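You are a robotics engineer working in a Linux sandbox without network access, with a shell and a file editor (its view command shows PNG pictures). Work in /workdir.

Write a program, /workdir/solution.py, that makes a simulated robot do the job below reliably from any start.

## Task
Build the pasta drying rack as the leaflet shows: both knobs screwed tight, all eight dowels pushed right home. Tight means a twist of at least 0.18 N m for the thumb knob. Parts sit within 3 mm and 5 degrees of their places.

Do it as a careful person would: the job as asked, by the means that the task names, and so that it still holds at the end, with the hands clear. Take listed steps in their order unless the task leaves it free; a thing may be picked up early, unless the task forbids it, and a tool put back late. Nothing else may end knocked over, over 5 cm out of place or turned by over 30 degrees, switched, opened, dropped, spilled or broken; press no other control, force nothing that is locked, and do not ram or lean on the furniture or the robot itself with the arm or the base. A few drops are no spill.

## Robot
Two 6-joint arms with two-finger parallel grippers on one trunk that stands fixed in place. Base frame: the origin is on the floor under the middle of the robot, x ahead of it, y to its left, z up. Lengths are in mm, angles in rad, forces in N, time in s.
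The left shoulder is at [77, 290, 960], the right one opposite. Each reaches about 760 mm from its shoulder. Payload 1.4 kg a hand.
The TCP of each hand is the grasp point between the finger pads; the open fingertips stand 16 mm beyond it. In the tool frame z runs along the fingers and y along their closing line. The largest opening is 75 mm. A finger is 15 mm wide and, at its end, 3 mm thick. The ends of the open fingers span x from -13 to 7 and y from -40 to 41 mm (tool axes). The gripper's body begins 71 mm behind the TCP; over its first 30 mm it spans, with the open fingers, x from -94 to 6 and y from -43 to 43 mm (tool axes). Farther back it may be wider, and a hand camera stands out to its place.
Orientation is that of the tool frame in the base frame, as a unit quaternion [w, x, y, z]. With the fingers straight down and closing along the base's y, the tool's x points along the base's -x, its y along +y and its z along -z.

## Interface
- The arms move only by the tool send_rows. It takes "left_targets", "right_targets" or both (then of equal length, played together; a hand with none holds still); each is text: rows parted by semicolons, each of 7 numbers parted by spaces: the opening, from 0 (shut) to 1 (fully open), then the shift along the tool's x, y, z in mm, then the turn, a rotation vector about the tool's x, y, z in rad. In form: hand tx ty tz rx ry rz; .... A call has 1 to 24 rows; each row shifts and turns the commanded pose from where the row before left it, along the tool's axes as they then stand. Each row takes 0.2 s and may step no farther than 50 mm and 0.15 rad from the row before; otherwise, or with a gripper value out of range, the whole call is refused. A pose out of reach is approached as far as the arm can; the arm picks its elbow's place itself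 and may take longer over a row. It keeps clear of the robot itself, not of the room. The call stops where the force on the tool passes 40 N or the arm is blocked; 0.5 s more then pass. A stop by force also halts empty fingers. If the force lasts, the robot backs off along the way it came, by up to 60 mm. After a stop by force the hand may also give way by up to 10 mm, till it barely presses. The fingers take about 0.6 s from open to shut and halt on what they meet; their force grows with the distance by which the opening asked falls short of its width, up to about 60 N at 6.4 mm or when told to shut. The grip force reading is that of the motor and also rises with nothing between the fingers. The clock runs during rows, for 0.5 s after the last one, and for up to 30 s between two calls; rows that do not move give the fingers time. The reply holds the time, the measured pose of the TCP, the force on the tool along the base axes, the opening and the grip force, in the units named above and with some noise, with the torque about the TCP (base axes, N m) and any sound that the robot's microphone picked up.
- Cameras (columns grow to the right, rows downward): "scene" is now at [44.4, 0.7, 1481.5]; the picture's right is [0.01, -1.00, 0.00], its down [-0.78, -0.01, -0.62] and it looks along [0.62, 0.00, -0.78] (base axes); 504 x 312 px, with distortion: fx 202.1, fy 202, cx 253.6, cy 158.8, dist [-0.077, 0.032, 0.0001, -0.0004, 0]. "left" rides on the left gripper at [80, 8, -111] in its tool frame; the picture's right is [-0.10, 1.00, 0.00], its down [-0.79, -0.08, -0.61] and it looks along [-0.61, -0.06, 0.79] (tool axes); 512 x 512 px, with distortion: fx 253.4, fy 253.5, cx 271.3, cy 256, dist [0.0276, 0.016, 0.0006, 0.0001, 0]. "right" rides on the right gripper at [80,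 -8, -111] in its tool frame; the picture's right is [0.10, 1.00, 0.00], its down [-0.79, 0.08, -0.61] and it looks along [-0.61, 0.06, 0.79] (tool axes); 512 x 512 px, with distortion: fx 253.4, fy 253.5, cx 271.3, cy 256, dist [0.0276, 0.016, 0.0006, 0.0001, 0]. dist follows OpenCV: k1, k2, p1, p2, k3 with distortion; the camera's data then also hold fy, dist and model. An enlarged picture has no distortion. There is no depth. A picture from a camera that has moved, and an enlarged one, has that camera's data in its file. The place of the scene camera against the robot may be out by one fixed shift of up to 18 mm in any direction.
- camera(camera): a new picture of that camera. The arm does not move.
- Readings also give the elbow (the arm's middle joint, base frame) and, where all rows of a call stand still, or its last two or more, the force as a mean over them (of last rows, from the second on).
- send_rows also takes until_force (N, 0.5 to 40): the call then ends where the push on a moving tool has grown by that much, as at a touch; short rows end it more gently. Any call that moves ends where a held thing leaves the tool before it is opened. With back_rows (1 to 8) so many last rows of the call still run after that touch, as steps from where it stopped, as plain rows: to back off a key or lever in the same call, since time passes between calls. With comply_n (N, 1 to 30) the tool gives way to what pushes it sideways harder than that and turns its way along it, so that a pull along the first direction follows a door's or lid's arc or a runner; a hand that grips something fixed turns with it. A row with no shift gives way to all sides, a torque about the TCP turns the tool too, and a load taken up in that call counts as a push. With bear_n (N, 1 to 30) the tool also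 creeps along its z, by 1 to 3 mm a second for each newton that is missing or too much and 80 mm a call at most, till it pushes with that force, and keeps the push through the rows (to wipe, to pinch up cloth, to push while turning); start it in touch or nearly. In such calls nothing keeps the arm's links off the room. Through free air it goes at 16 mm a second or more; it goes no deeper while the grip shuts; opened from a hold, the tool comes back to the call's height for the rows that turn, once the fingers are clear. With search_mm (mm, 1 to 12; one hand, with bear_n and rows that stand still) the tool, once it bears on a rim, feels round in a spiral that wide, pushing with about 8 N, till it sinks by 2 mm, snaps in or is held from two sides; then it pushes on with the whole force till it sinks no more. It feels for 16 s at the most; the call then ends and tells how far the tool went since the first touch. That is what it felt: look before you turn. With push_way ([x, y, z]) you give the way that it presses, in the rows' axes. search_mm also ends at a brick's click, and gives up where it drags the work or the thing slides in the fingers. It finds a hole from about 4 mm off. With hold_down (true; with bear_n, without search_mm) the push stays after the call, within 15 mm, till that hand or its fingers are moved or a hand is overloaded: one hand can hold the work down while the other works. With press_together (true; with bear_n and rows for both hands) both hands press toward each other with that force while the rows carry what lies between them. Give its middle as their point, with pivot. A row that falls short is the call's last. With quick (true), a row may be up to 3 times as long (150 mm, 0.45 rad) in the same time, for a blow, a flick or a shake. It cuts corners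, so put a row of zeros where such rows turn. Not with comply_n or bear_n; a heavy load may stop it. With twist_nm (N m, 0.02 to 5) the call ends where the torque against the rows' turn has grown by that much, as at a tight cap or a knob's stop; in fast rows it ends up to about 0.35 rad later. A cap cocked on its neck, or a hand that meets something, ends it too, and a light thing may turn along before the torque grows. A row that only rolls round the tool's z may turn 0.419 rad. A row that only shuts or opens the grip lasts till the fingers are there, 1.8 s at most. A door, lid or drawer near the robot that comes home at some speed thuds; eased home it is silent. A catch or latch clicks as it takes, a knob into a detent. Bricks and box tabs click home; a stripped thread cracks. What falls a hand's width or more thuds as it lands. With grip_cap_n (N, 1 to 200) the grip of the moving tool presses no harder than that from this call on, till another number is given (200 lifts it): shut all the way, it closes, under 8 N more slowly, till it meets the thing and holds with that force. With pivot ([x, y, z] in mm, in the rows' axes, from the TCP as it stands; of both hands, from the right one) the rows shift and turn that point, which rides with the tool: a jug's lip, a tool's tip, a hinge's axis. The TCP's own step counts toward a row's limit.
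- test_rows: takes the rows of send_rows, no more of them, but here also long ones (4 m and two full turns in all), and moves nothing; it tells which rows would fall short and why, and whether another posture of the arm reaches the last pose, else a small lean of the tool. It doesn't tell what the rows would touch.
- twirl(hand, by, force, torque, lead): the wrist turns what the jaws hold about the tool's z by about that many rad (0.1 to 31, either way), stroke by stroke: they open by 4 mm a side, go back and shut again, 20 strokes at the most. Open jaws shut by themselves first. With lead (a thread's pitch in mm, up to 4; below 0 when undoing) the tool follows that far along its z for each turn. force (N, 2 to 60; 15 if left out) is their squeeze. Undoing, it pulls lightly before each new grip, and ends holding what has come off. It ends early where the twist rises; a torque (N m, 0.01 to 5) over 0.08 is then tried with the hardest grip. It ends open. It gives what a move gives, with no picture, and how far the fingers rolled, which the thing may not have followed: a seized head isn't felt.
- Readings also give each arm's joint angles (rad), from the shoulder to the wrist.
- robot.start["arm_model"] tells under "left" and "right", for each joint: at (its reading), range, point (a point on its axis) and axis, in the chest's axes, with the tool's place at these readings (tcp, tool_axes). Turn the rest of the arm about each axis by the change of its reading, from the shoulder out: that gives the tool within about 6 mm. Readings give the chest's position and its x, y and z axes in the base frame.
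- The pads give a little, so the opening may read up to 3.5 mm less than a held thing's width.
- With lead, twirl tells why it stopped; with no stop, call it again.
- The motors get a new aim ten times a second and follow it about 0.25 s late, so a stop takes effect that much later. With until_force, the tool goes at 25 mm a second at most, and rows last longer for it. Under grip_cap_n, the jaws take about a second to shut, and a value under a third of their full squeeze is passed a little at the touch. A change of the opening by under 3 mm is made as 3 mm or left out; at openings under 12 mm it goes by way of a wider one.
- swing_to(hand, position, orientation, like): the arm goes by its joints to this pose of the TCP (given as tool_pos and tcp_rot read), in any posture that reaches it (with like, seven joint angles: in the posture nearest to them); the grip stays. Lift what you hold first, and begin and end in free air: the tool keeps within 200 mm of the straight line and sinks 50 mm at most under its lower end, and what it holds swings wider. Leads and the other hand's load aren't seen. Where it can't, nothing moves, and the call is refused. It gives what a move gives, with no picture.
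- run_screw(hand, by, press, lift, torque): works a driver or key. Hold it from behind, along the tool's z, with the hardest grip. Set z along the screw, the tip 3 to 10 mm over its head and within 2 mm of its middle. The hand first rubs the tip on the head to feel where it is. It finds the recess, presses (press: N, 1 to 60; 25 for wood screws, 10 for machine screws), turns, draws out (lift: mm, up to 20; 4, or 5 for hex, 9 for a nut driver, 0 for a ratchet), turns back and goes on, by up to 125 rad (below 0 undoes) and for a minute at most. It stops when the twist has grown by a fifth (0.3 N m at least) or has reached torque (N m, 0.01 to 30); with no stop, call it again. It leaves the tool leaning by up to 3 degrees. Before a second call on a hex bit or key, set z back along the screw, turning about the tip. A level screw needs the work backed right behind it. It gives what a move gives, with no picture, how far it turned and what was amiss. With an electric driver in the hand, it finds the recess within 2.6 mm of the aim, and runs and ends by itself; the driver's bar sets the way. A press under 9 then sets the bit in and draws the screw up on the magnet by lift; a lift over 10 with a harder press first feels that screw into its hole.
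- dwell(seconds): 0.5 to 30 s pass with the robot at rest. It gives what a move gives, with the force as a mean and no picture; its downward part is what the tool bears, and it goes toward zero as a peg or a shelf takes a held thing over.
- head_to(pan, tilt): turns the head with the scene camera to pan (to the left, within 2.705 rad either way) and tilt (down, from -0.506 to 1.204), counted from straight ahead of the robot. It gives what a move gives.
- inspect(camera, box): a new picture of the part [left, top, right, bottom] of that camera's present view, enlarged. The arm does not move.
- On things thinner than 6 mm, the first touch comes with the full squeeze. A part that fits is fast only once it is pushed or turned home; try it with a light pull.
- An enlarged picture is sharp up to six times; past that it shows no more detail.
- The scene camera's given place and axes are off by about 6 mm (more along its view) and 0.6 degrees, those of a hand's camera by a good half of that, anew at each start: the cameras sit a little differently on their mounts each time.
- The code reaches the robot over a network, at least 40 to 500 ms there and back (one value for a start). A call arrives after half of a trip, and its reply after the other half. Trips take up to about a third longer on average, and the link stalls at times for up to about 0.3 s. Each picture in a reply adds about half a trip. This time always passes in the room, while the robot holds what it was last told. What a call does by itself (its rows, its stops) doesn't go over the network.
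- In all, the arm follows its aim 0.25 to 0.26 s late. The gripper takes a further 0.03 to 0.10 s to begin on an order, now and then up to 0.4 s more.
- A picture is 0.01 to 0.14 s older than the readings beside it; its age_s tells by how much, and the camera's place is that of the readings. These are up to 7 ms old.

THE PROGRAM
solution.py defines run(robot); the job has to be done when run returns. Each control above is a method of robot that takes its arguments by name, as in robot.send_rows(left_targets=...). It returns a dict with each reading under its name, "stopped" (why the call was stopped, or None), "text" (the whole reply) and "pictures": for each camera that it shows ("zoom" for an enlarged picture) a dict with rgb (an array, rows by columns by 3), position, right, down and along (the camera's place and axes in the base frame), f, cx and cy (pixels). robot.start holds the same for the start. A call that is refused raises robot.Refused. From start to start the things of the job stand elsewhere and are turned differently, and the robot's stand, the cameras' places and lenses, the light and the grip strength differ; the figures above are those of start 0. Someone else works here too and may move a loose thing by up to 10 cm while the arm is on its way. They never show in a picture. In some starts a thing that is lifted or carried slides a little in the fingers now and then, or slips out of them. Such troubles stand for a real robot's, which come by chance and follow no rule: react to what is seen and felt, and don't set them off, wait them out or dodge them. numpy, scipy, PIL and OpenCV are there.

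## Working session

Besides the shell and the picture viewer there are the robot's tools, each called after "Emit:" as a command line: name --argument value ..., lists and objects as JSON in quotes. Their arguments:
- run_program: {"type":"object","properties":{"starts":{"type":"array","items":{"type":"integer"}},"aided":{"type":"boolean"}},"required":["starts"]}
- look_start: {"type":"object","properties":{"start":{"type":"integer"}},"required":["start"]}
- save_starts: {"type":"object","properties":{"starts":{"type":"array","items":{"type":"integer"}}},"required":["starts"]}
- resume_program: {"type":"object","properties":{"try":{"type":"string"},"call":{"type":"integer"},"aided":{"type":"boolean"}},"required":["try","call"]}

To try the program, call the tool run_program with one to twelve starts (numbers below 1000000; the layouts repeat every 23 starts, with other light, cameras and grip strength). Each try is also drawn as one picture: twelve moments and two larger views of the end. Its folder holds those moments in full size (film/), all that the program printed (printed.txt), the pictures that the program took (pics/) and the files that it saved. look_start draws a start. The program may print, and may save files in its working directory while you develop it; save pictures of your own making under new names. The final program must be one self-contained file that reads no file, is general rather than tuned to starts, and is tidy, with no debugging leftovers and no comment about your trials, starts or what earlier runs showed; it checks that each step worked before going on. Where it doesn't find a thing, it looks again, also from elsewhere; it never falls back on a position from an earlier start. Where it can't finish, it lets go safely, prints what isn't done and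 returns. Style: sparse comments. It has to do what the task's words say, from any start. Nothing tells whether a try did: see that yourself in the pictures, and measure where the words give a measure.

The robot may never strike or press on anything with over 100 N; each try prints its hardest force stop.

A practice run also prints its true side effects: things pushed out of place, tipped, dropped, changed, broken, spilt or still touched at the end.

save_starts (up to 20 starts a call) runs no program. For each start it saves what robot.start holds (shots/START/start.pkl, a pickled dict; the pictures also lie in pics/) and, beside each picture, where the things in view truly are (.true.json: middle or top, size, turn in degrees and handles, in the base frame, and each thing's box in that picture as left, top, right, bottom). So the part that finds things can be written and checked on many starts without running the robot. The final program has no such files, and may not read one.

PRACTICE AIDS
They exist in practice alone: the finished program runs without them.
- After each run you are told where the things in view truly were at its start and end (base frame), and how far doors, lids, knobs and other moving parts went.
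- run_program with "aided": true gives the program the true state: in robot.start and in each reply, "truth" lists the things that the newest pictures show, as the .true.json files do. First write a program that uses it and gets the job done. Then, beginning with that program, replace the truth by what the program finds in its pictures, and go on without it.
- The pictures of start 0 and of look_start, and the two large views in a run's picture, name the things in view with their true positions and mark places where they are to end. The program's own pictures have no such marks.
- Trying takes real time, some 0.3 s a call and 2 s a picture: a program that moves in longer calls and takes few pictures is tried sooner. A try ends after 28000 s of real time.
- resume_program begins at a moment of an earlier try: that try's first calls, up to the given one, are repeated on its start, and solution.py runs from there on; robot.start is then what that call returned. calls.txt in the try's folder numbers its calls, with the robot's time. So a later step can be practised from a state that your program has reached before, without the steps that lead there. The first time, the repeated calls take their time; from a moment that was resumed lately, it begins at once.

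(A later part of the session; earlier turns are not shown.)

View /workdir/pics/m.png

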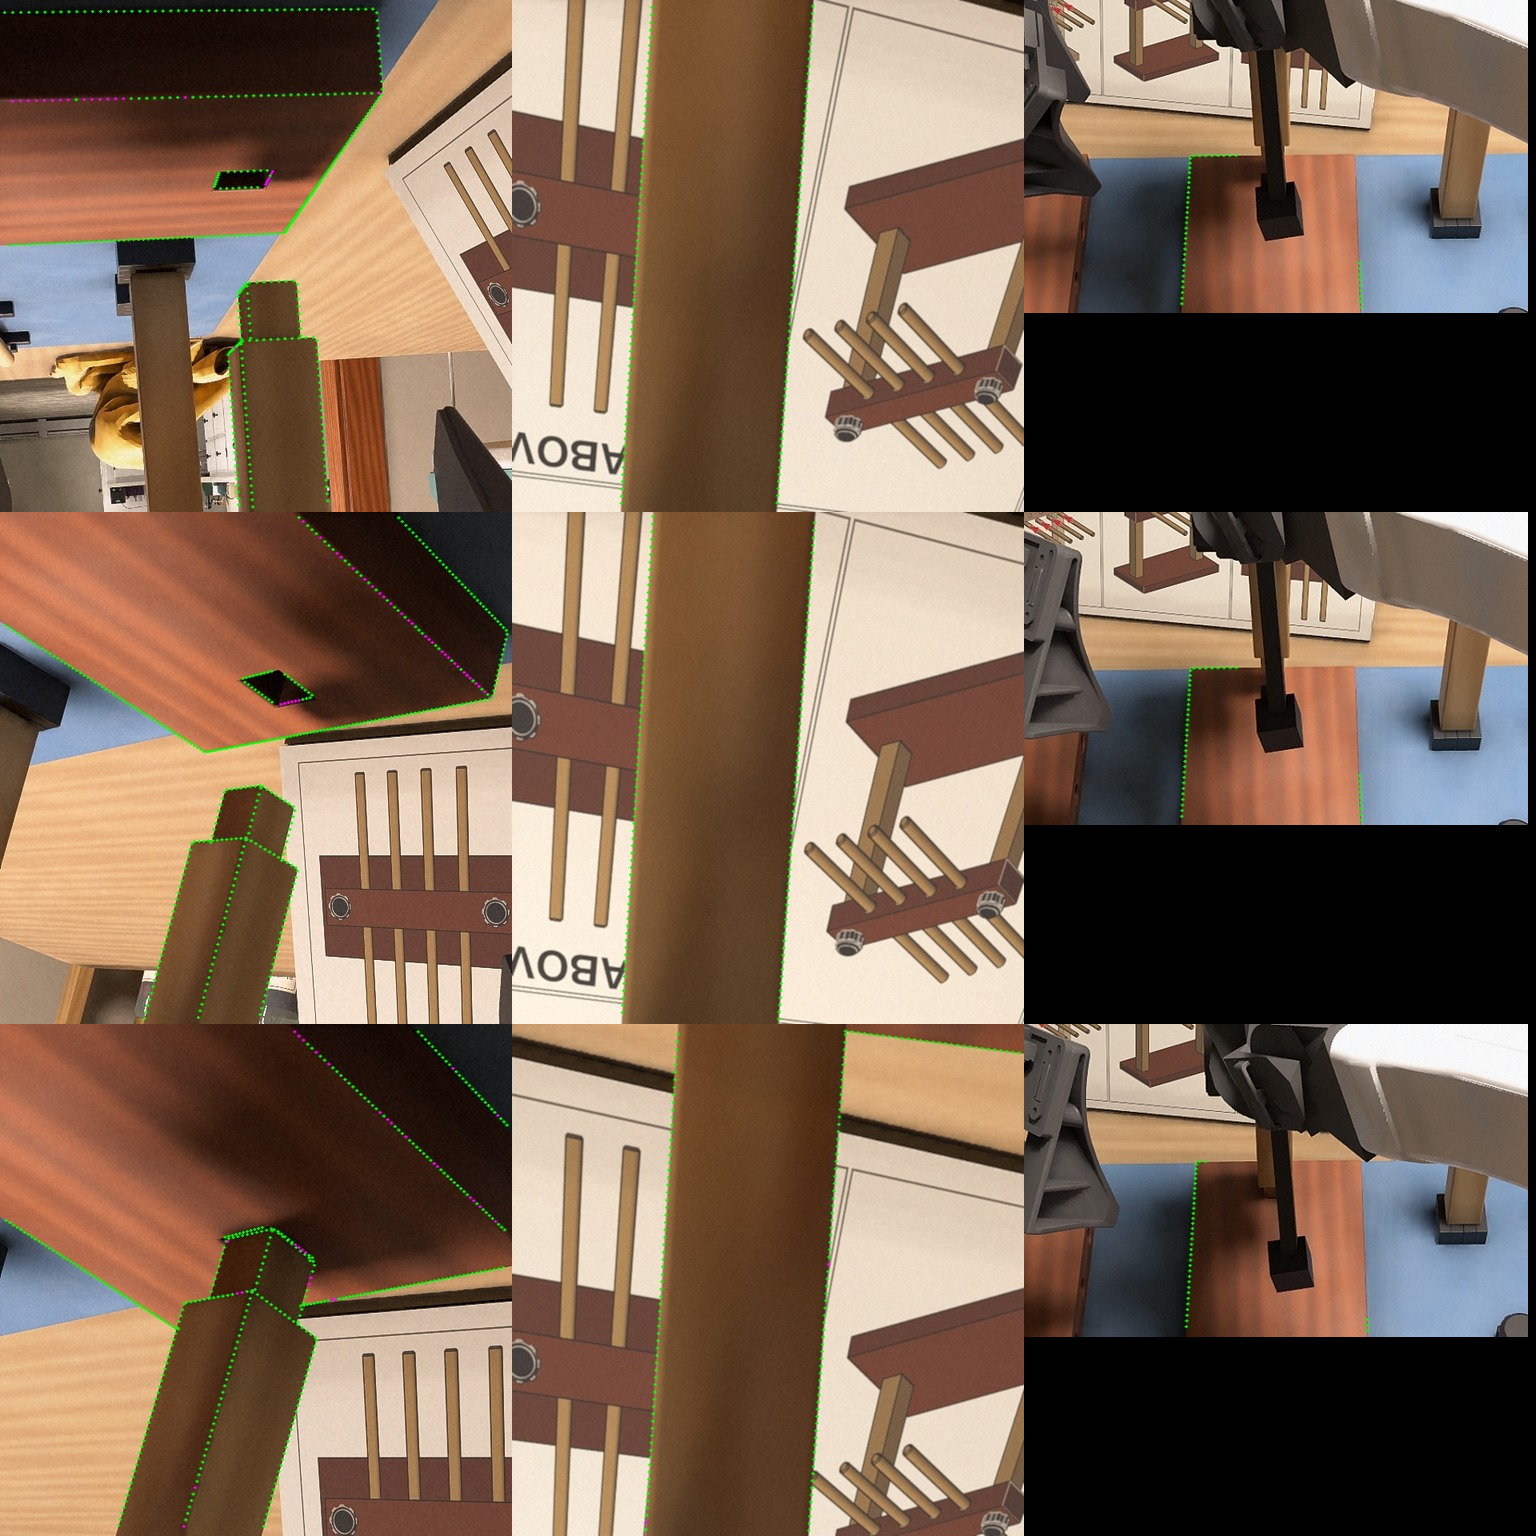

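```bash
cd /workdir; ls; wc -l src/*.py dev/*.py
```

```text
bak
ck
dev
pics
runs
shots
solution.py
src
start0
tab.py
   134 src/a_geometry.py
   229 src/b_shapes.py
    98 src/c_picture.py
   314 src/d_model.py
   176 src/e_fit.py
   110 src/f_find.py
   245 src/g_motion.py
   202 src/h_scene.py
   114 src/i_hand.py
   166 src/j_feed.py
   271 src/k_build.py
    60 src/l_run.py
    70 dev/cal0.py
    39 dev/cal1.py
    11 dev/cal2.py
    41 dev/cal3.py
   127 dev/dbg.py
     3 dev/ed.py
    51 dev/exp.py
    73 dev/fingers.py
    15 dev/fr1.py
    16 dev/fr2.py
    44 dev/kin.py
    69 dev/mock.py
     8 dev/mont.py
    22 dev/plot.py
    20 dev/reach.py
    13 dev/rect.py
    10 dev/show.py
    61 dev/vis0.py
  2812 total
```

```bash
cd /workdir/src; cat a_geometry.py b_shapes.py c_picture.py d_model.py
```

```text
import cv2
import numpy as np
from scipy.sparse.csgraph import dijkstra
from scipy.spatial import ConvexHull
from scipy.spatial.distance import cdist
from scipy.spatial.transform import Rotation

EX, EY, EZ = np.eye(3)
DEG = np.pi / 180


def unit(v):
    v = np.asarray(v, float)
    return v / np.maximum(np.linalg.norm(v, axis=-1, keepdims=True), 1e-9)


def skew(v):
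    return np.array([[0, -v[2], v[1]], [v[2], 0, -v[0]], [-v[1], v[0], 0]], float)


def rot(v):
    return cv2.Rodrigues(np.asarray(v, float).reshape(3, 1))[0]


def rotvec(R):
    w = np.array([R[2, 1] - R[1, 2], R[0, 2] - R[2, 0], R[1, 0] - R[0, 1]]) / 2
    s, c = np.linalg.norm(w), (np.trace(R) - 1) / 2
    if s > 1e-6:
        return w * np.arctan2(s, c) / s
    return w if c > 0 else cv2.Rodrigues(R)[0].ravel()


def from_quaternion(q):
    q = unit(q)
    K = skew(q[1:])
    return np.eye(3) + 2 * q[0] * K + 2 * K @ K


def orthonormal(M):
    u, _, vt = np.linalg.svd(np.asarray(M, float))
    return u @ vt


def pose(R=None, p=(0, 0, 0)):
    X = np.eye(4)
    if R is not None:
        X[:3, :3] = R
    X[:3, 3] = p
    return X


def shift(*p):
    return pose(None, p[0] if len(p) == 1 else p)


def flat(p, yaw=0.0):
    return pose(rot(EZ * yaw), p)


def turn_about(point, w):
    R = rot(w)
    return pose(R, point - R @ point)


def inv(X):
    return pose(X[:3, :3].T, -X[:3, :3].T @ X[:3, 3])


def apply(X, P):
    return np.asarray(P, float) @ X[:3, :3].T + X[:3, 3]


def adjoint(X):
    """Maps a twist (shift, turn) in the axes of X to one about the origin of the outer frame."""
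    A = np.zeros((6, 6))
    A[:3, :3] = A[3:, 3:] = X[:3, :3]
    A[:3, 3:] = skew(X[:3, 3]) @ X[:3, :3]
    return A


def gap(A, B):
    """Shift and turn that lead from pose A to pose B, in the outer axes."""
    return B[:3, 3] - A[:3, 3], rotvec(B[:3, :3] @ A[:3, :3].T)


def between(A, B, t):
    d, w = gap(A, B)
    return pose(rot(w * t) @ A[:3, :3], A[:3, 3] + d * t)


def heading(X):
    return np.arctan2(X[1, 0], X[0, 0])


def wrap(angle, period):
    return (angle + period / 2) % period - period / 2


def lean(X):
    return np.arccos(np.clip(X[2, 2], -1, 1))


def tool_axes(yaw, pitch, roll=0.0):
    """Fingers along the heading yaw and pitch below level; at roll 0 they close level, camera beneath."""
    return rot(EZ * yaw) @ rot(EY * (pitch + np.pi / 2)) @ rot(EZ * roll)


def corners(lo, hi):
    return np.array([[x, y, z] for x in (lo[0], hi[0]) for y in (lo[1], hi[1]) for z in (lo[2], hi[2])], float)


def planes_of(points):
    return np.unique(ConvexHull(points).equations.round(5), axis=0)


def box_planes(lo, hi):
    return np.vstack([np.c_[np.eye(3), -np.asarray(hi, float)], np.c_[-np.eye(3), np.asarray(lo, float)]])


def behind(P, eye, planes, grow):
    """Which points the convex solid, grown by so much, hides from the eye."""
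    at_p = P @ planes[:, :3].T + planes[:, 3] - grow
    rate = (planes[:, :3] @ eye + planes[:, 3] - grow) - at_p
    t = -at_p / np.where(np.abs(rate) < 1e-9, 1e-9, rate)
    enter = np.where(rate < 0, t, 0).max(1)
    leave = np.where(rate >= 0, t, 1).min(1)
    return leave > np.maximum(enter, 0)


def box_distance(P, X, lo, hi):
    """Signed distance of points from a box that stands at pose X."""
    p = (P - X[:3, 3]) @ X[:3, :3]
    d = np.maximum(lo - p, p - hi)
    return np.linalg.norm(np.maximum(d, 0), axis=-1) + np.minimum(d.max(-1), 0)
from a_geometry import *

# Sizes of the kit in mm.
BOARD = np.array([320.0, 840.0, 12.0])
FOOT = np.array([250.0, 120.0, 20.0])
BEAM = np.array([240.0, 44.0, 30.0])
POST_SPAN = 100.0
SOCKET, BEVEL = 16.4, 0.7
TENON, POST_TOP, STUD_TOP = 18.0, 188.0, 224.0
HOLES = (63.0, 21.0, -21.0, -63.0)
DOWEL_R, DOWEL_HALF, DOWEL_REST, HOLE_DEPTH = 6.0, 75.0, 14.0, 20.0
KNOB_H, THREAD_TURNS = 17.0, 5.5


class Edges:
    """Collects outline samples: place, direction, way into the surface, and the model's own doubt."""

    def __init__(self, eye, step):
        self.eye, self.step, self.rows = eye, step, []

    def add(self, P, along, inward, doubt):
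        row = np.zeros((len(P), 10))
        row[:, :3], row[:, 3:6], row[:, 6:9], row[:, 9] = P, along, inward, doubt
        self.rows.append(row)

    def points(self, a, b):
        n = int(np.clip(np.linalg.norm(b - a) / self.step, 2, 400))
        return a + (b - a) * ((np.arange(n) + 0.5) / n)[:, None]

    def line(self, a, b, inward, doubt=0.1):
        a, b = np.asarray(a, float), np.asarray(b, float)
        self.add(self.points(a, b), unit(b - a), inward, doubt)

    def box(self, lo, hi, round_r=0.0, keep=lambda axis, middle: True, doubt=0.1):
        ends, E = np.array([lo, hi], float), np.eye(3)
        for axis in range(3):
            i, j = (axis + 1) % 3, (axis + 2) % 3
            for si in (0, 1):
                for sj in (0, 1):
                    a, b = ends.copy()
                    a[i] = b[i] = ends[si, i]
                    a[j] = b[j] = ends[sj, j]
                    ni, nj = E[i] * (2 * si - 1), E[j] * (2 * sj - 1)
                    sight = self.eye - a
                    sees_i, sees_j = sight @ ni > 0, sight @ nj > 0
                    if not (sees_i or sees_j) or not keep(axis, (a + b) / 2):
                        continue
                    if sees_i and sees_j:
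                        out, extra = unit(ni + nj), round_r * 0.4
                    else:
                        out, extra = unit(np.cross(E[axis], sight)), 0.0
                        out = out * np.sign(out @ (ni + nj))
                    inset = (out - ni - nj) * round_r
                    self.line(a + inset, b + inset, -out if sees_i != sees_j else nj - ni, doubt + extra)

    def ring(self, centre, normal, radius, hole=False, doubt=0.1):
        """The rim of a round face, or of a hole in a face; from behind, a face shows only its near half."""
        centre, normal = np.asarray(centre, float), np.asarray(normal, float)
        facing = (self.eye - centre) @ normal > 0
        if hole and not facing:
            return
        u = unit(np.cross(normal, [0.3, 0.5, 0.8]))
        n = int(np.clip(2 * np.pi * radius / self.step, 8, 120))
        t = np.arange(n)[:, None] * 2 * np.pi / n
        out = u * np.cos(t) + np.cross(normal, u) * np.sin(t)
        if not facing:
            out = out[out @ unit(self.eye - centre) > 0.25]
        inward = out if hole else -out if facing else -normal
        self.add(centre + out * radius, np.cross(normal, out), inward, doubt)

    def rod(self, a, b, radius, doubt=0.1):
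        a, b = np.asarray(a, float), np.asarray(b, float)
        axis = unit(b - a)
        sight = self.eye - a
        sight = sight - axis * (sight @ axis)
        c = min(radius / max(np.linalg.norm(sight), 1e-6), 1.0)
        for side in (-1, 1):
            out = unit(sight) * c + side * np.cross(axis, unit(sight)) * np.sqrt(1 - c * c)
            self.line(a + out * radius, b + out * radius, -out, doubt)


class Shape:
    """Boxes serve for clearance, solids for hiding, outline() for fitting to pictures.

    A part goes to its seat along way; its tips meet their counterparts when it is depth short of home.
    """
    colour, boxes, solids, exposed, weight, middle = None, (), (), False, 0.0, (0, 0, 0)
    width, opening, way, depth, tips = 0.0, 0.0, -EZ, 0.0, [(0, 0, 0)]

    def __init__(self):
        self.boxes = [(np.array(lo, float), np.array(hi, float)) for lo, hi in self.boxes]
        self.solids = self.solids or [box_planes(lo, hi) for lo, hi in self.boxes]
        self.corners = np.vstack([corners(lo, hi) for lo, hi in self.boxes])

    def outline(self, e):
        pass

    def centre_line(self, near):
        """Points of it that end midway between the pads when it is gripped near there."""
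        return [near * EX + EX * along for along in (-5, 5)]

    def balls(self):
        found = []
        for lo, hi in self.boxes:
            cell = np.clip(np.min(hi - lo), 8, 16)
            count = np.ceil((hi - lo) / cell - 0.01).astype(int)
            size = (hi - lo) / count
            grid = np.stack(np.meshgrid(*map(np.arange, count), indexing="ij"), -1).reshape(-1, 3)
            found.append(np.c_[lo + (grid + 0.5) * size, np.full(len(grid), size.max() * 0.55)])
        return np.vstack(found)


def prism(axis, start, end, radius):
    t = np.arange(12) * np.pi / 6
    planes = np.zeros((14, 4))
    planes[:12, (axis + 1) % 3], planes[:12, (axis + 2) % 3], planes[:12, 3] = np.cos(t), np.sin(t), -radius * 0.96
    planes[12:, axis], planes[12:, 3] = (1, -1), (-end, start)
    return planes


class Board(Shape):
    """Origin in the middle of its top; x points away from the robot."""
    colour = "blue"
    boxes = [(-BOARD * [0.5, 0.5, 1], BOARD * [0.5, 0.5, 0])]

    def outline(self, e):
        for s in (-1, 1):
            x, y = s * BOARD[0] / 2, s * BOARD[1] / 2
            e.line([x, 40 - BOARD[1] / 2, 0], [x, BOARD[1] / 2 - 40, 0], -s * EX, 0.8)
            e.line([40 - BOARD[0] / 2, y, 0], [BOARD[0] / 2 - 40, y, 0], -s * EY, 0.8)


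class Foot(Shape):
    """Origin in its middle; x runs along it."""
    colour = "red"
    boxes = [(-FOOT / 2, FOOT / 2)]

    def outline(self, e):
        e.box(-FOOT / 2, FOOT / 2)
        if e.eye[2] > FOOT[2] / 2:
            for x in (-POST_SPAN, POST_SPAN):
                for out in (EX, -EX, EY, -EY):
                    middle = np.array([x, 0, FOOT[2] / 2]) + out * (SOCKET / 2 + BEVEL)
                    sight = e.eye - middle
                    if sight @ (EZ - out) > 0:
                        middle = middle + (sight / sight[2] - out - EZ) * BEVEL
                    half = np.cross(EZ, out) * SOCKET * 0.42
                    e.line(middle - half, middle + half, out, 0.2)


class Beam(Shape):
    """Origin in its middle; x runs along it, z along the studs' holes."""
    colour, weight, width, opening = "red", 1.8, BEAM[1], 62.0
    depth, tips = STUD_TOP - POST_TOP, [(x, 0, -BEAM[2] / 2) for x in (-POST_SPAN, POST_SPAN)]
    boxes = [(-BEAM / 2, BEAM / 2)]

    def outline(self, e):
        e.box(-BEAM / 2, BEAM / 2)
        for s in (-1, 1):
            for x in HOLES:
                e.ring([x, s * BEAM[1] / 2, 0], s * EY, 7.0, hole=True, doubt=0.45)
            for x in (-POST_SPAN, POST_SPAN):
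                e.ring([x, 0, s * BEAM[2] / 2], s * EZ, 3.3, hole=True)


class Post(Shape):
    """Origin at the tenon's end; z runs up to the stud."""
    colour, weight, middle, width, opening, depth = "wood", 0.7, (0, 0, 105), 24.0, 50.0, TENON
    boxes = [((-8, -8, 0), (8, 8, TENON)), ((-12, -12, TENON), (12, 12, POST_TOP)),
             ((-3, -3, POST_TOP), (3, 3, STUD_TOP))]
    solids = [box_planes((-7.6, -7.6, 0.3), (7.6, 7.6, TENON)),
              box_planes((-11.4, -11.4, TENON + 0.6), (11.4, 11.4, POST_TOP - 0.6)), prism(2, POST_TOP, STUD_TOP - 1, 2.6)]

    def centre_line(self, near):
        return [near * EZ + EZ * along for along in (-5, 5)]

    def outline(self, e):
        e.box(*self.boxes[0], 0.8, lambda axis, middle: middle[2] < TENON - 1)
        e.box(*self.boxes[1], 1.5)
        e.rod(EZ * (POST_TOP + 2), EZ * (STUD_TOP - 1.5), 2.8, 0.25)


class Dowel(Shape):
    """Origin in its middle; x runs along it."""
    colour, weight, width, opening = "wood", 0.1, 2 * DOWEL_R, 30.0
    way, depth, tips = EX, HOLE_DEPTH, [(DOWEL_HALF, 0, 0)]
    boxes = [((-DOWEL_HALF, -DOWEL_R, -DOWEL_R), (DOWEL_HALF, DOWEL_R, DOWEL_R))]
    solids = [prism(0, 0.6 - DOWEL_HALF, DOWEL_HALF - 0.6, DOWEL_R - 0.2)]

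    def outline(self, e):
        e.rod(EX * (2 - DOWEL_HALF), EX * (DOWEL_HALF - 2), DOWEL_R)
        for s in (-1, 1):
            e.ring(s * EX * (DOWEL_HALF - 0.6), s * EX, DOWEL_R - 0.3, doubt=0.3)


class Knob(Shape):
    """Origin in the middle of its underside."""
    colour, weight, middle, width, opening = "dark", 0.1, (0, 0, 8), 31.0, 50.0
    boxes = [((-15, -15, 0), (15, 15, KNOB_H))]
    solids = [prism(2, 0.3, 13, 14.3), prism(2, 13, KNOB_H - 0.3, 11.4)]

    def centre_line(self, near):
        return [EZ * 2, EZ * 12]

    def outline(self, e):
        e.ring(EZ * KNOB_H, EZ, 11.6, doubt=0.3)
        e.ring(EZ * 13.5, EZ, 14.6, doubt=0.4)
        e.ring(EZ * 0, -EZ, 15.2, doubt=0.6)
        e.rod(EZ * 1, EZ * 12, 15.4, 0.6)


class Fingers(Shape):
    """The open fingers as their own camera sees them, in the tool frame."""
    colour, exposed = "dark", True
    boxes = [((-30, -40, -40), (6, 40, 16))]

    def outline(self, e):
        for s in (-1, 1):
            for a, b, inward in (((8.55, 39.3, 8.7), (8.55, 41.9, -6), -s * EY), ((8.55, 43.5, -15), (8.55, 53.85, -40), -s * EY),
                                 ((-10.4, 37.13, 7), (-32.9, 37.13, -26), EX)):
                e.line(np.multiply(a, (1, s, 1)), np.multiply(b, (1, s, 1)), inward, 0.05)


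class Holder(Shape):
    boxes = [((-16.5, -16.5, 0), (16.5, 16.5, 16))]


class Rest(Shape):
    boxes = [((-57, -22, 0), (-47, 22, 12)), ((47, -22, 0), (57, 22, 12))]
from b_shapes import *

BOARD_HUE = np.array([-0.19, 0.18])


def soft(x):
    return 1 / (1 + np.exp(-np.clip(x, -20, 20)))


def hues(rgb, cast=(0.0, 0.0)):
    log = np.log(rgb + 5)
    return log[..., 0] - log[..., 1] - cast[0], log[..., 2] - log[..., 1] - cast[1]


def likeness(rgb, colour, cast):
    """How well pixels suit a material, from 0 to 1."""
    u, v = hues(rgb, cast)
    if colour == "blue":
        return soft((v - u - 0.16) / 0.04)
    if colour == "red":
        return soft((u - 0.17) / 0.04) * soft((u + 0.9 * v - 0.03) / 0.03)
    if colour == "wood":
        return soft((u - v - 0.33) / 0.05) * soft((0.04 - u - 0.9 * v) / 0.03)
    if colour == "grey":
        return soft((0.2 - u + v) / 0.04) * soft((0.16 + u - v) / 0.04)
    return soft((105 - rgb.max(-1)) / 9) * soft((0.42 - u + v) / 0.05) * soft((0.36 + u - v) / 0.05)


def colour_cast(rgb):
    """The camera's cast, judged from the largest bluish patch, which is the board."""
    smooth = cv2.blur(rgb, (3, 3))
    u, v = hues(smooth)
    mask = (v - u > 0.09) & (smooth[..., 1] > 70) & (smooth.max(-1) < 250)
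    count, labels, stats, _ = cv2.connectedComponentsWithStats(mask.astype(np.uint8), connectivity=4)
    if count < 2 or stats[1:, 4].max() < 1500:
        return None
    mask = labels == 1 + stats[1:, 4].argmax()
    mask &= v - u >= np.median((v - u)[mask])
    return np.array([np.median(u[mask]), np.median(v[mask])]) - BOARD_HUE * 1.08


def camera_pose(picture):
    return pose(orthonormal(np.array([picture["right"], picture["down"], picture["along"]]).T), picture["position"])


class View:
    def __init__(self, picture, camera):
        self.rgb = np.ascontiguousarray(picture["rgb"], np.float32)
        self.size = np.array(self.rgb.shape[1::-1])
        self.f = np.array([picture["f"], picture.get("fy") or picture["f"]], float)
        self.c = np.array([picture["cx"], picture["cy"]], float)
        self.dist = np.zeros(5)
        if picture.get("dist") is not None:
            self.dist[:len(picture["dist"])] = picture["dist"][:5]
< truncated lines 418-479 >
...       return slice(n, n + m)

    def correct(self, delta):
        for owner in self.owners:
            owner.correct(delta[owner.index])
        self.version += 1

    def snapshot(self):
        return self.P.copy(), [(owner.value.copy(), owner.parent) for owner in self.owners]

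    def restore(self, snapshot):
        self.P = snapshot[0].copy()
        for owner, (value, parent) in zip(self.owners, snapshot[1]):
            owner.value, owner.parent = value.copy(), parent
        self.version += 1

    def root(self):
        scale = np.sqrt(np.diag(self.P) + 1e-14)
        w, V = np.linalg.eigh(self.P / np.outer(scale, scale))
        return scale[:, None] * V * np.sqrt(np.maximum(w, 0))

    def measure(self, H, residual, sigma):
        H = np.atleast_2d(H)
        gain = self.P @ H.T @ np.linalg.inv(H @ self.P @ H.T + np.eye(len(H)) * sigma ** 2)
        self.correct(gain @ np.atleast_1d(residual))
        self.P -= gain @ H @ self.P
        self.P = (self.P + self.P.T) / 2


def spread(shifts, degrees):
    return np.r_[np.broadcast_to(shifts, 3), np.broadcast_to(degrees, 3) * DEG]


class Body:
    """A rigid thing whose pose is held relative to what carries it."""

    def __init__(self, filt, parent, local, sigmas, shape=None, name=""):
        self.filter, self.parent, self.value, self.shape, self.name = filt, parent, local.copy(), shape, name
        self.index = filt.add(self, sigmas)
        self.cast, self.known, self.fitted = np.zeros(2), True, False

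    def correct(self, d):
        self.value = self.value @ pose(rot(d[3:]), d[:3])

    def pose(self):
        return self.value if self.parent is None else self.parent.pose() @ self.value

    def point(self, *p):
        return apply(self.pose(), p or (0, 0, 0))

    def jacobian(self):
        J = np.zeros((6, len(self.filter.P))) if self.parent is None else self.parent.jacobian()
        J[:, self.index] += adjoint(self.pose())
        return J

    def carried_by(self, other):
        return other in (self, self.parent) or (isinstance(self.parent, Body) and self.parent.carried_by(other))

    def relabel(self, symmetry):
        """Turns its own axes by one of its symmetries."""
        A, P = adjoint(inv(symmetry)), self.filter.P
        P[self.index, :] = A @ P[self.index, :]
        P[:, self.index] = P[:, self.index] @ A.T
        self.value = self.value @ symmetry

    def attach(self, parent):
        X, P = self.pose(), self.filter.P
        rows = adjoint(inv(X)) @ (self.jacobian() - parent.jacobian())
        P[self.index, :] = rows @ P
        P[:, self.index] = P @ rows.T
        self.parent, self.value = parent, inv(parent.pose()) @ X

    def place(self, parent, local, sigmas):
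        """Forgets what was known of its pose."""
        P = self.filter.P
        P[self.index, :] = P[:, self.index] = 0
        P[self.index, self.index] = np.diag(np.square(sigmas))
        self.parent, self.value, self.known = parent, local.copy(), True

    def loosen(self, sigmas, frame=None):
        """Admits that it may have moved; sigmas count in its own axes or in those of a pose in the base frame."""
        A = np.eye(6) if frame is None else adjoint(inv(self.pose()) @ frame)
        self.filter.P[self.index, self.index] += A @ np.diag(np.square(sigmas)) @ A.T

    def pin(self, point, way, level, sigma):
        """Tells the filter where one of its points lies along a direction of what carries it."""
        local_way = self.value[:3, :3].T @ way
        H = np.zeros(len(self.filter.P))
        H[self.index] = np.r_[local_way, np.cross(point, local_way)]
        self.filter.measure(H, level - apply(self.value, point) @ way, sigma)

    def rows_against(self, other, point):
        """How one of its points moves relative to another body with the filter's errors, in the base axes."""
        J = self.jacobian() - other.jacobian()
        return J[:3] - skew(self.point(*point)) @ J[3:]


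FINGER = [
    [(6, 0, 16), (-7, 0, 16), (6, 2.5, 16), (-7, 2.5, 16), (6, 0, -7), (-29, 0, -7), (6, 7.5, -7), (-24, 7.5, -7)],
    [(6, 0, -7), (-29, 0, -7), (6, 7.5, -7), (-24, 7.5, -7), (7, 0, -52), (-62, 0, -52), (7, 23.5, -52), (-55, 23.5, -52)],
    corners((-94, 0, -68), (8, 23.5, -48)),
]
FINGER_BALLS = np.array([
    (3.5, 1.4, 13.5, 2.4), (-4.5, 1.4, 13.5, 2.4), (3, 2, 7, 3), (-3, 2, 7, 3), (-11, 2, 7, 3), (2, 3, -1, 3.8), (-8, 3, -1, 3.8),
    (-18, 3, -1, 3.8), (1, 4.5, -10, 5), (-12, 4.5, -10, 5), (-25, 4.5, -10, 5), (-1, 7, -22, 7.5), (-16, 7, -22, 7.5),
    (-31, 7, -22, 7.5), (-3, 10, -38, 10.5), (-24, 10, -38, 10.5), (-45, 10, -38, 10.5), (-5, 12, -56, 13),
    (-30, 12, -56, 13), (-56, 12, -56, 13), (-82, 12, -58, 13)])
PALM = ((-94, -46, -101), (9, 46, -58))
HAND_BALLS = np.array(
    [(x, y, z, 17) for x in (-80, -56, -30, -6) for y in (-31, -10, 10, 31) for z in (-73, -88)]
    + [(-44, 0, z, 37) for z in (-115, -140, -166)] + [(x, 0, -119, 12) for x in (0, 15, 30, 45, 60)] + [(86, 0, -119, 26)], float)
MASSES = (1.4, 1.0, 0.45, 0.4, 0.75)
STIFFNESS = np.array([80, 80, 80, 10, 10, 10.0])
FRICTION = 0.6 * DEG


class Arm:
    """Kinematics of one arm, with its joint offsets, sag, base play and a little unexplained wander."""
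    WANDER = np.array([0.07, 0.05, 0.05, 0.09, 0.14, 0.2]) * DEG

    def __init__(self, filt, start, side):
        self.filter, self.side, self.sign = filt, side, 1 if side == "right" else -1
        self.parent = self.held = None
        model = start["arm_model"][side]
        chest = pose(orthonormal(np.array(start["chest axes"]).T), start["chest position"])
        self.at, self.range = np.array(model["at"])[JOINTS], np.array(model["range"])[JOINTS]
        self.points = apply(chest, np.array(model["point"])[JOINTS])
        self.axes = unit(np.array(model["axis"])[JOINTS] @ chest[:3, :3].T)
        self.tool = chest @ pose(orthonormal(np.array(model["tool_axes"]).T), model["tcp"])
        self.value = np.r_[np.zeros(11), 0.04 * DEG, 0.3 * DEG, 0.12 * DEG, np.zeros(6)]
        self.index = filt.add(self, np.r_[5, 5, 5, np.array([0.8, 0.8, 1, 1.5, 1.5, 2, 2, 2, 0.04, 0.3, 0.05]) * DEG, self.WANDER])
        self.measure_links()
        self.q, self.slack, self.width, self.read_pose, self.cached = self.at.copy(), 0.0, FULL_OPEN, self.tool, None
        self.read(start)
        self.aim, self.opening, self.in_step = self.read_pose, min(self.width / FULL_OPEN, 1.0), False
        self.mount = inv(self.tool) @ camera_pose(start["pictures"][side])
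        self.camera = Body(filt, self, self.mount, spread((2.1, 2.1, 3.7), 0.25), name=side)
        self.fingers = Body(filt, self, np.eye(4), spread(0.25, 0), Fingers(), "fingers")
        self.finger_solids = [(s, planes_of(np.array(piece, float) * [1, s, 1])) for piece in FINGER for s in (-1, 1)]

    def stand(self):
        """How far the whole arm is truly shifted and tilted from where its readings put it."""
        return shift(self.value[:3]) @ turn_about(self.points[0], np.r_[self.value[3:5], 0])

    def frames(self, Q):
        """Displacement of each link from its place at the start, for rows of joint angles."""
        Q = np.atleast_2d(Q) - self.at
        G, out = self.stand(), np.empty((len(Q), 6, 4, 4))
        for j in range(6):
            K, t = skew(self.axes[j]), Q[:, j, None, None]
            step = np.zeros((len(Q), 4, 4))
            step[:, :3, :3] = np.eye(3) + np.sin(t) * K + (1 - np.cos(t)) * (K @ K)
            step[:, :3, 3], step[:, 3, 3] = self.points[j] - step[:, :3, :3] @ self.points[j], 1
            out[:, j] = G = G @ step
        return out

    def fk(self, q):
        return self.frames(q)[0, 5] @ self.tool

    def as_read(self, q):
        """The pose that the robot reckons for these joint angles."""
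        return inv(self.stand()) @ self.fk(q)

    def motors_for(self, read_pose):
        return self.ik(self.stand() @ read_pose)[0]

    def joints(self, q):
        G = self.frames(q)[0]
        return np.einsum("jab,jb->ja", G[:, :3, :3], self.points) + G[:, :3, 3], np.einsum("jab,jb->ja", G[:, :3, :3], self.axes)

    def measure_links(self):
        zero = np.array([0, 0, np.pi / 2, 0, np.pi / 2, 0])
        P, A = self.joints(zero)
        X, G = self.fk(zero), self.frames(zero)[0]
        self.base = flat(P[0] * [1, 1, 0], np.arctan2(-A[1][0], A[1][1]))
        wrist = P[5] + A[5] * ((P[4] - P[5]) @ A[5])
        self.wrist_in_tool, self.zero_axes = apply(inv(X), wrist), self.base[:3, :3].T @ X[:3, :3]
        self.shoulder, elbow, bend, tip = apply(inv(self.base), [P[1], P[2], P[3], wrist])[:, ::2]
        self.links = [np.linalg.norm(elbow - self.shoulder), np.linalg.norm(bend - elbow), np.linalg.norm(tip - bend)]
        self.crank = np.arctan2(*(bend - elbow)[::-1])
        runs = [(1, P[1], P[2], 48, 6), (2, P[2] + EZ * 45, P[3], 44, 6), (3, P[3], P[4], 38, 2)]
        self.link_balls = [(j, apply(inv(G[j]), np.linspace(a, b, n)), r) for j, a, b, r, n in runs]
        self.link_solids = [(1, inv(G[1]), box_planes(P[1] - 48, P[2] + 48)), (2, inv(G[2]), box_planes(P[2] - 45, P[3] + 42)),
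                            (3, inv(G[3]), box_planes(P[3] - 36, P[4] + 36))]

    def ik(self, X):
        """Joint angles for tool poses (elbow up), and the least margin to a limit in rad; below 0 if out of reach."""
        X = inv(self.stand() @ self.base) @ np.asarray(X)
        R = X[..., :3, :3]
        W = R @ self.wrist_in_tool + X[..., :3, 3]
        yaw = np.arctan2(W[..., 1], W[..., 0])
        M = R @ self.zero_axes.T
        c, s = np.cos(yaw)[..., None], np.sin(yaw)[..., None]
        ahead, across = c * M[..., 0, :] + s * M[..., 1, :], c * M[..., 1, :] - s * M[..., 0, :]
        dip = np.arctan2(-M[..., 2, 0], ahead[..., 0])
        x = np.hypot(W[..., 0], W[..., 1]) - self.links[2] * np.cos(dip) - self.shoulder[0]
        z = W[..., 2] + self.links[2] * np.sin(dip) - self.shoulder[1]
        a, b = self.links[:2]
        cosine = (x * x + z * z - a * a - b * b) / (2 * a * b)
        bend = np.arccos(np.clip(cosine, -1, 1))
        upper = np.arctan2(x, z) - np.arctan2(b * np.sin(bend), a + b * np.cos(bend))
        elbow = bend + self.crank
        Q = np.stack([self.sign * yaw, upper, elbow, dip + np.pi / 2 - upper - elbow,
                      np.pi / 2 - self.sign * np.arcsin(np.clip(across[..., 0], -1, 1)),
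                      self.sign * np.arctan2(-across[..., 2], across[..., 1])], -1)
        room = np.minimum(Q - self.range[:, 0], self.range[:, 1] - Q)
        room[..., 4] -= 0.1
        return Q, np.minimum(room.min(-1), np.where(cosine < 1, (bend - 0.3) / 2, 0.85 - cosine))

    def torques(self, q, force, point):
        P, A = self.joints(q)
        return (A * np.cross(point - P, force)).sum(1) / 1000

    def error_terms(self, q, load=0.0):
        """The joints' errors are this matrix times the arm's parameters."""
        P, A = self.joints(q)
        centres = np.vstack([(P[1:5] + P[2:6]) / 2, apply(self.fk(q), (-30, 0, -100))])
        torque = np.array([sum(-0.00981 * MASSES[k] * A[j] @ np.cross(centres[k] - P[j], EZ) for k in range(max(j - 1, 0), 5))
                           for j in range(6)]) + load
        big = np.arange(6) < 3
        return np.c_[np.eye(6), (torque - [0, 8, 6, 0, 0, 0]) * big, torque * ~big, np.eye(6)[0] * self.slack, np.eye(6)]

    def errors(self, q, load=0.0):
        return self.error_terms(q, load) @ self.value[5:]

    def load(self):
        """The torques that the surroundings put on the joints, judged from how far these trail their aim."""
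        lag = self.lag()
        return -STIFFNESS * (lag - np.clip(lag, -FRICTION, FRICTION))

    def lag(self):
        return self.motors_for(self.aim) - self.motors_for(self.read_pose)

    def read(self, reply):
        self.width = reply[self.side + "_grip_width"]
        self.moved_to(np.array(reply[self.side + "_joint angles"])[JOINTS],
                      pose(from_quaternion(reply[self.side + "_tcp_rot"]), reply[self.side + "_tool_pos"]))

    def read_camera(self, picture):
        X = camera_pose(picture) @ inv(self.mount)
        self.moved_to(self.q + self.motors_for(X) - self.motors_for(self.read_pose), X)

    def moved_to(self, q, read_pose):
        self.slack = np.clip(self.slack - (q[0] - self.q[0]) / (0.2 * DEG) * (abs(q[0] - self.q[0]) > 0.0015), -1, 1)
        moved = np.abs(q - self.q).max()
        if moved > 0.0025:
            self.wander(np.exp(-0.008 - moved / 0.25))
        self.q, self.read_pose, self.cached = q, read_pose, None

    def wander(self, keep, scale=1.0):
        P, part = self.filter.P, slice(self.index.stop - 6, self.index.stop)
        P[part, :] *= keep
        P[:, part] *= keep
        P[part, part] += np.diag((self.WANDER * scale) ** 2 * (1 - keep ** 2))
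        self.value[-6:] *= keep
        self.cached = None

    def correct(self, d):
        self.value = self.value + d

    def state(self):
        if self.cached is None:
            self.cached = {"terms": self.error_terms(self.q, self.load()), "rest": inv(self.as_read(self.q)) @ self.read_pose, "version": None}
        if self.cached["version"] != self.filter.version:
            q = self.q + self.cached["terms"] @ self.value[5:]
            self.cached.update(version=self.filter.version, q=q, pose=self.fk(q) @ self.cached["rest"], joints=self.joints(q))
        return self.cached

    def pose(self):
        return self.state()["pose"]

    def true_q(self):
        return self.state()["q"]

    def jacobian(self):
        P, A = self.state()["joints"]
        J = np.zeros((6, len(self.filter.P)))
        J[:, self.index] = np.c_[adjoint(shift(P[0]))[:, :5], np.vstack([np.cross(P, A).T, A.T]) @ self.state()["terms"]]
        return J

    def solids(self):
        """Convex pieces as (pose, planes, doubt in mm)."""
        X, G = self.pose(), self.frames(self.true_q())[0]
        found = [(X @ shift(0, s * self.width / 2, 0), planes, 1.5) for s, planes in self.finger_solids]
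        found += [(X, box_planes(*PALM), 2), (X @ shift(-44, 0, 0), prism(2, -200, -100, 36), 2)]
        camera = [(X @ shift(0, -4 * self.sign, 0), box_planes((-15, -8, -128), (75, 8, -108)), 0),
                  (self.camera.pose(), box_planes((-14, -14, -27), (14, 14, 1)), 0)]
        return found, camera + [(G[j] @ rest, planes, 3) for j, rest, planes in self.link_solids]

    def balls(self, Q, width, load=None):
        """Centres (postures, balls, 3) and radii of balls that cover the arm, the hand and its load."""
        G = self.frames(Q)
        fingers = FINGER_BALLS + [0, width / 2, 0, 0]
        hand = np.vstack([HAND_BALLS, fingers, fingers * [1, -1, 1, 1]] + ([] if load is None else [load]))
        groups = self.link_balls + [(5, apply(self.tool, hand[:, :3]), hand[:, 3])]
        centres = [points @ G[:, j, :3, :3].transpose(0, 2, 1) + G[:, j, None, :3, 3] for j, points, _ in groups]
        return np.concatenate(centres, 1), np.concatenate([np.broadcast_to(r, len(points)) for _, points, r in groups])
```

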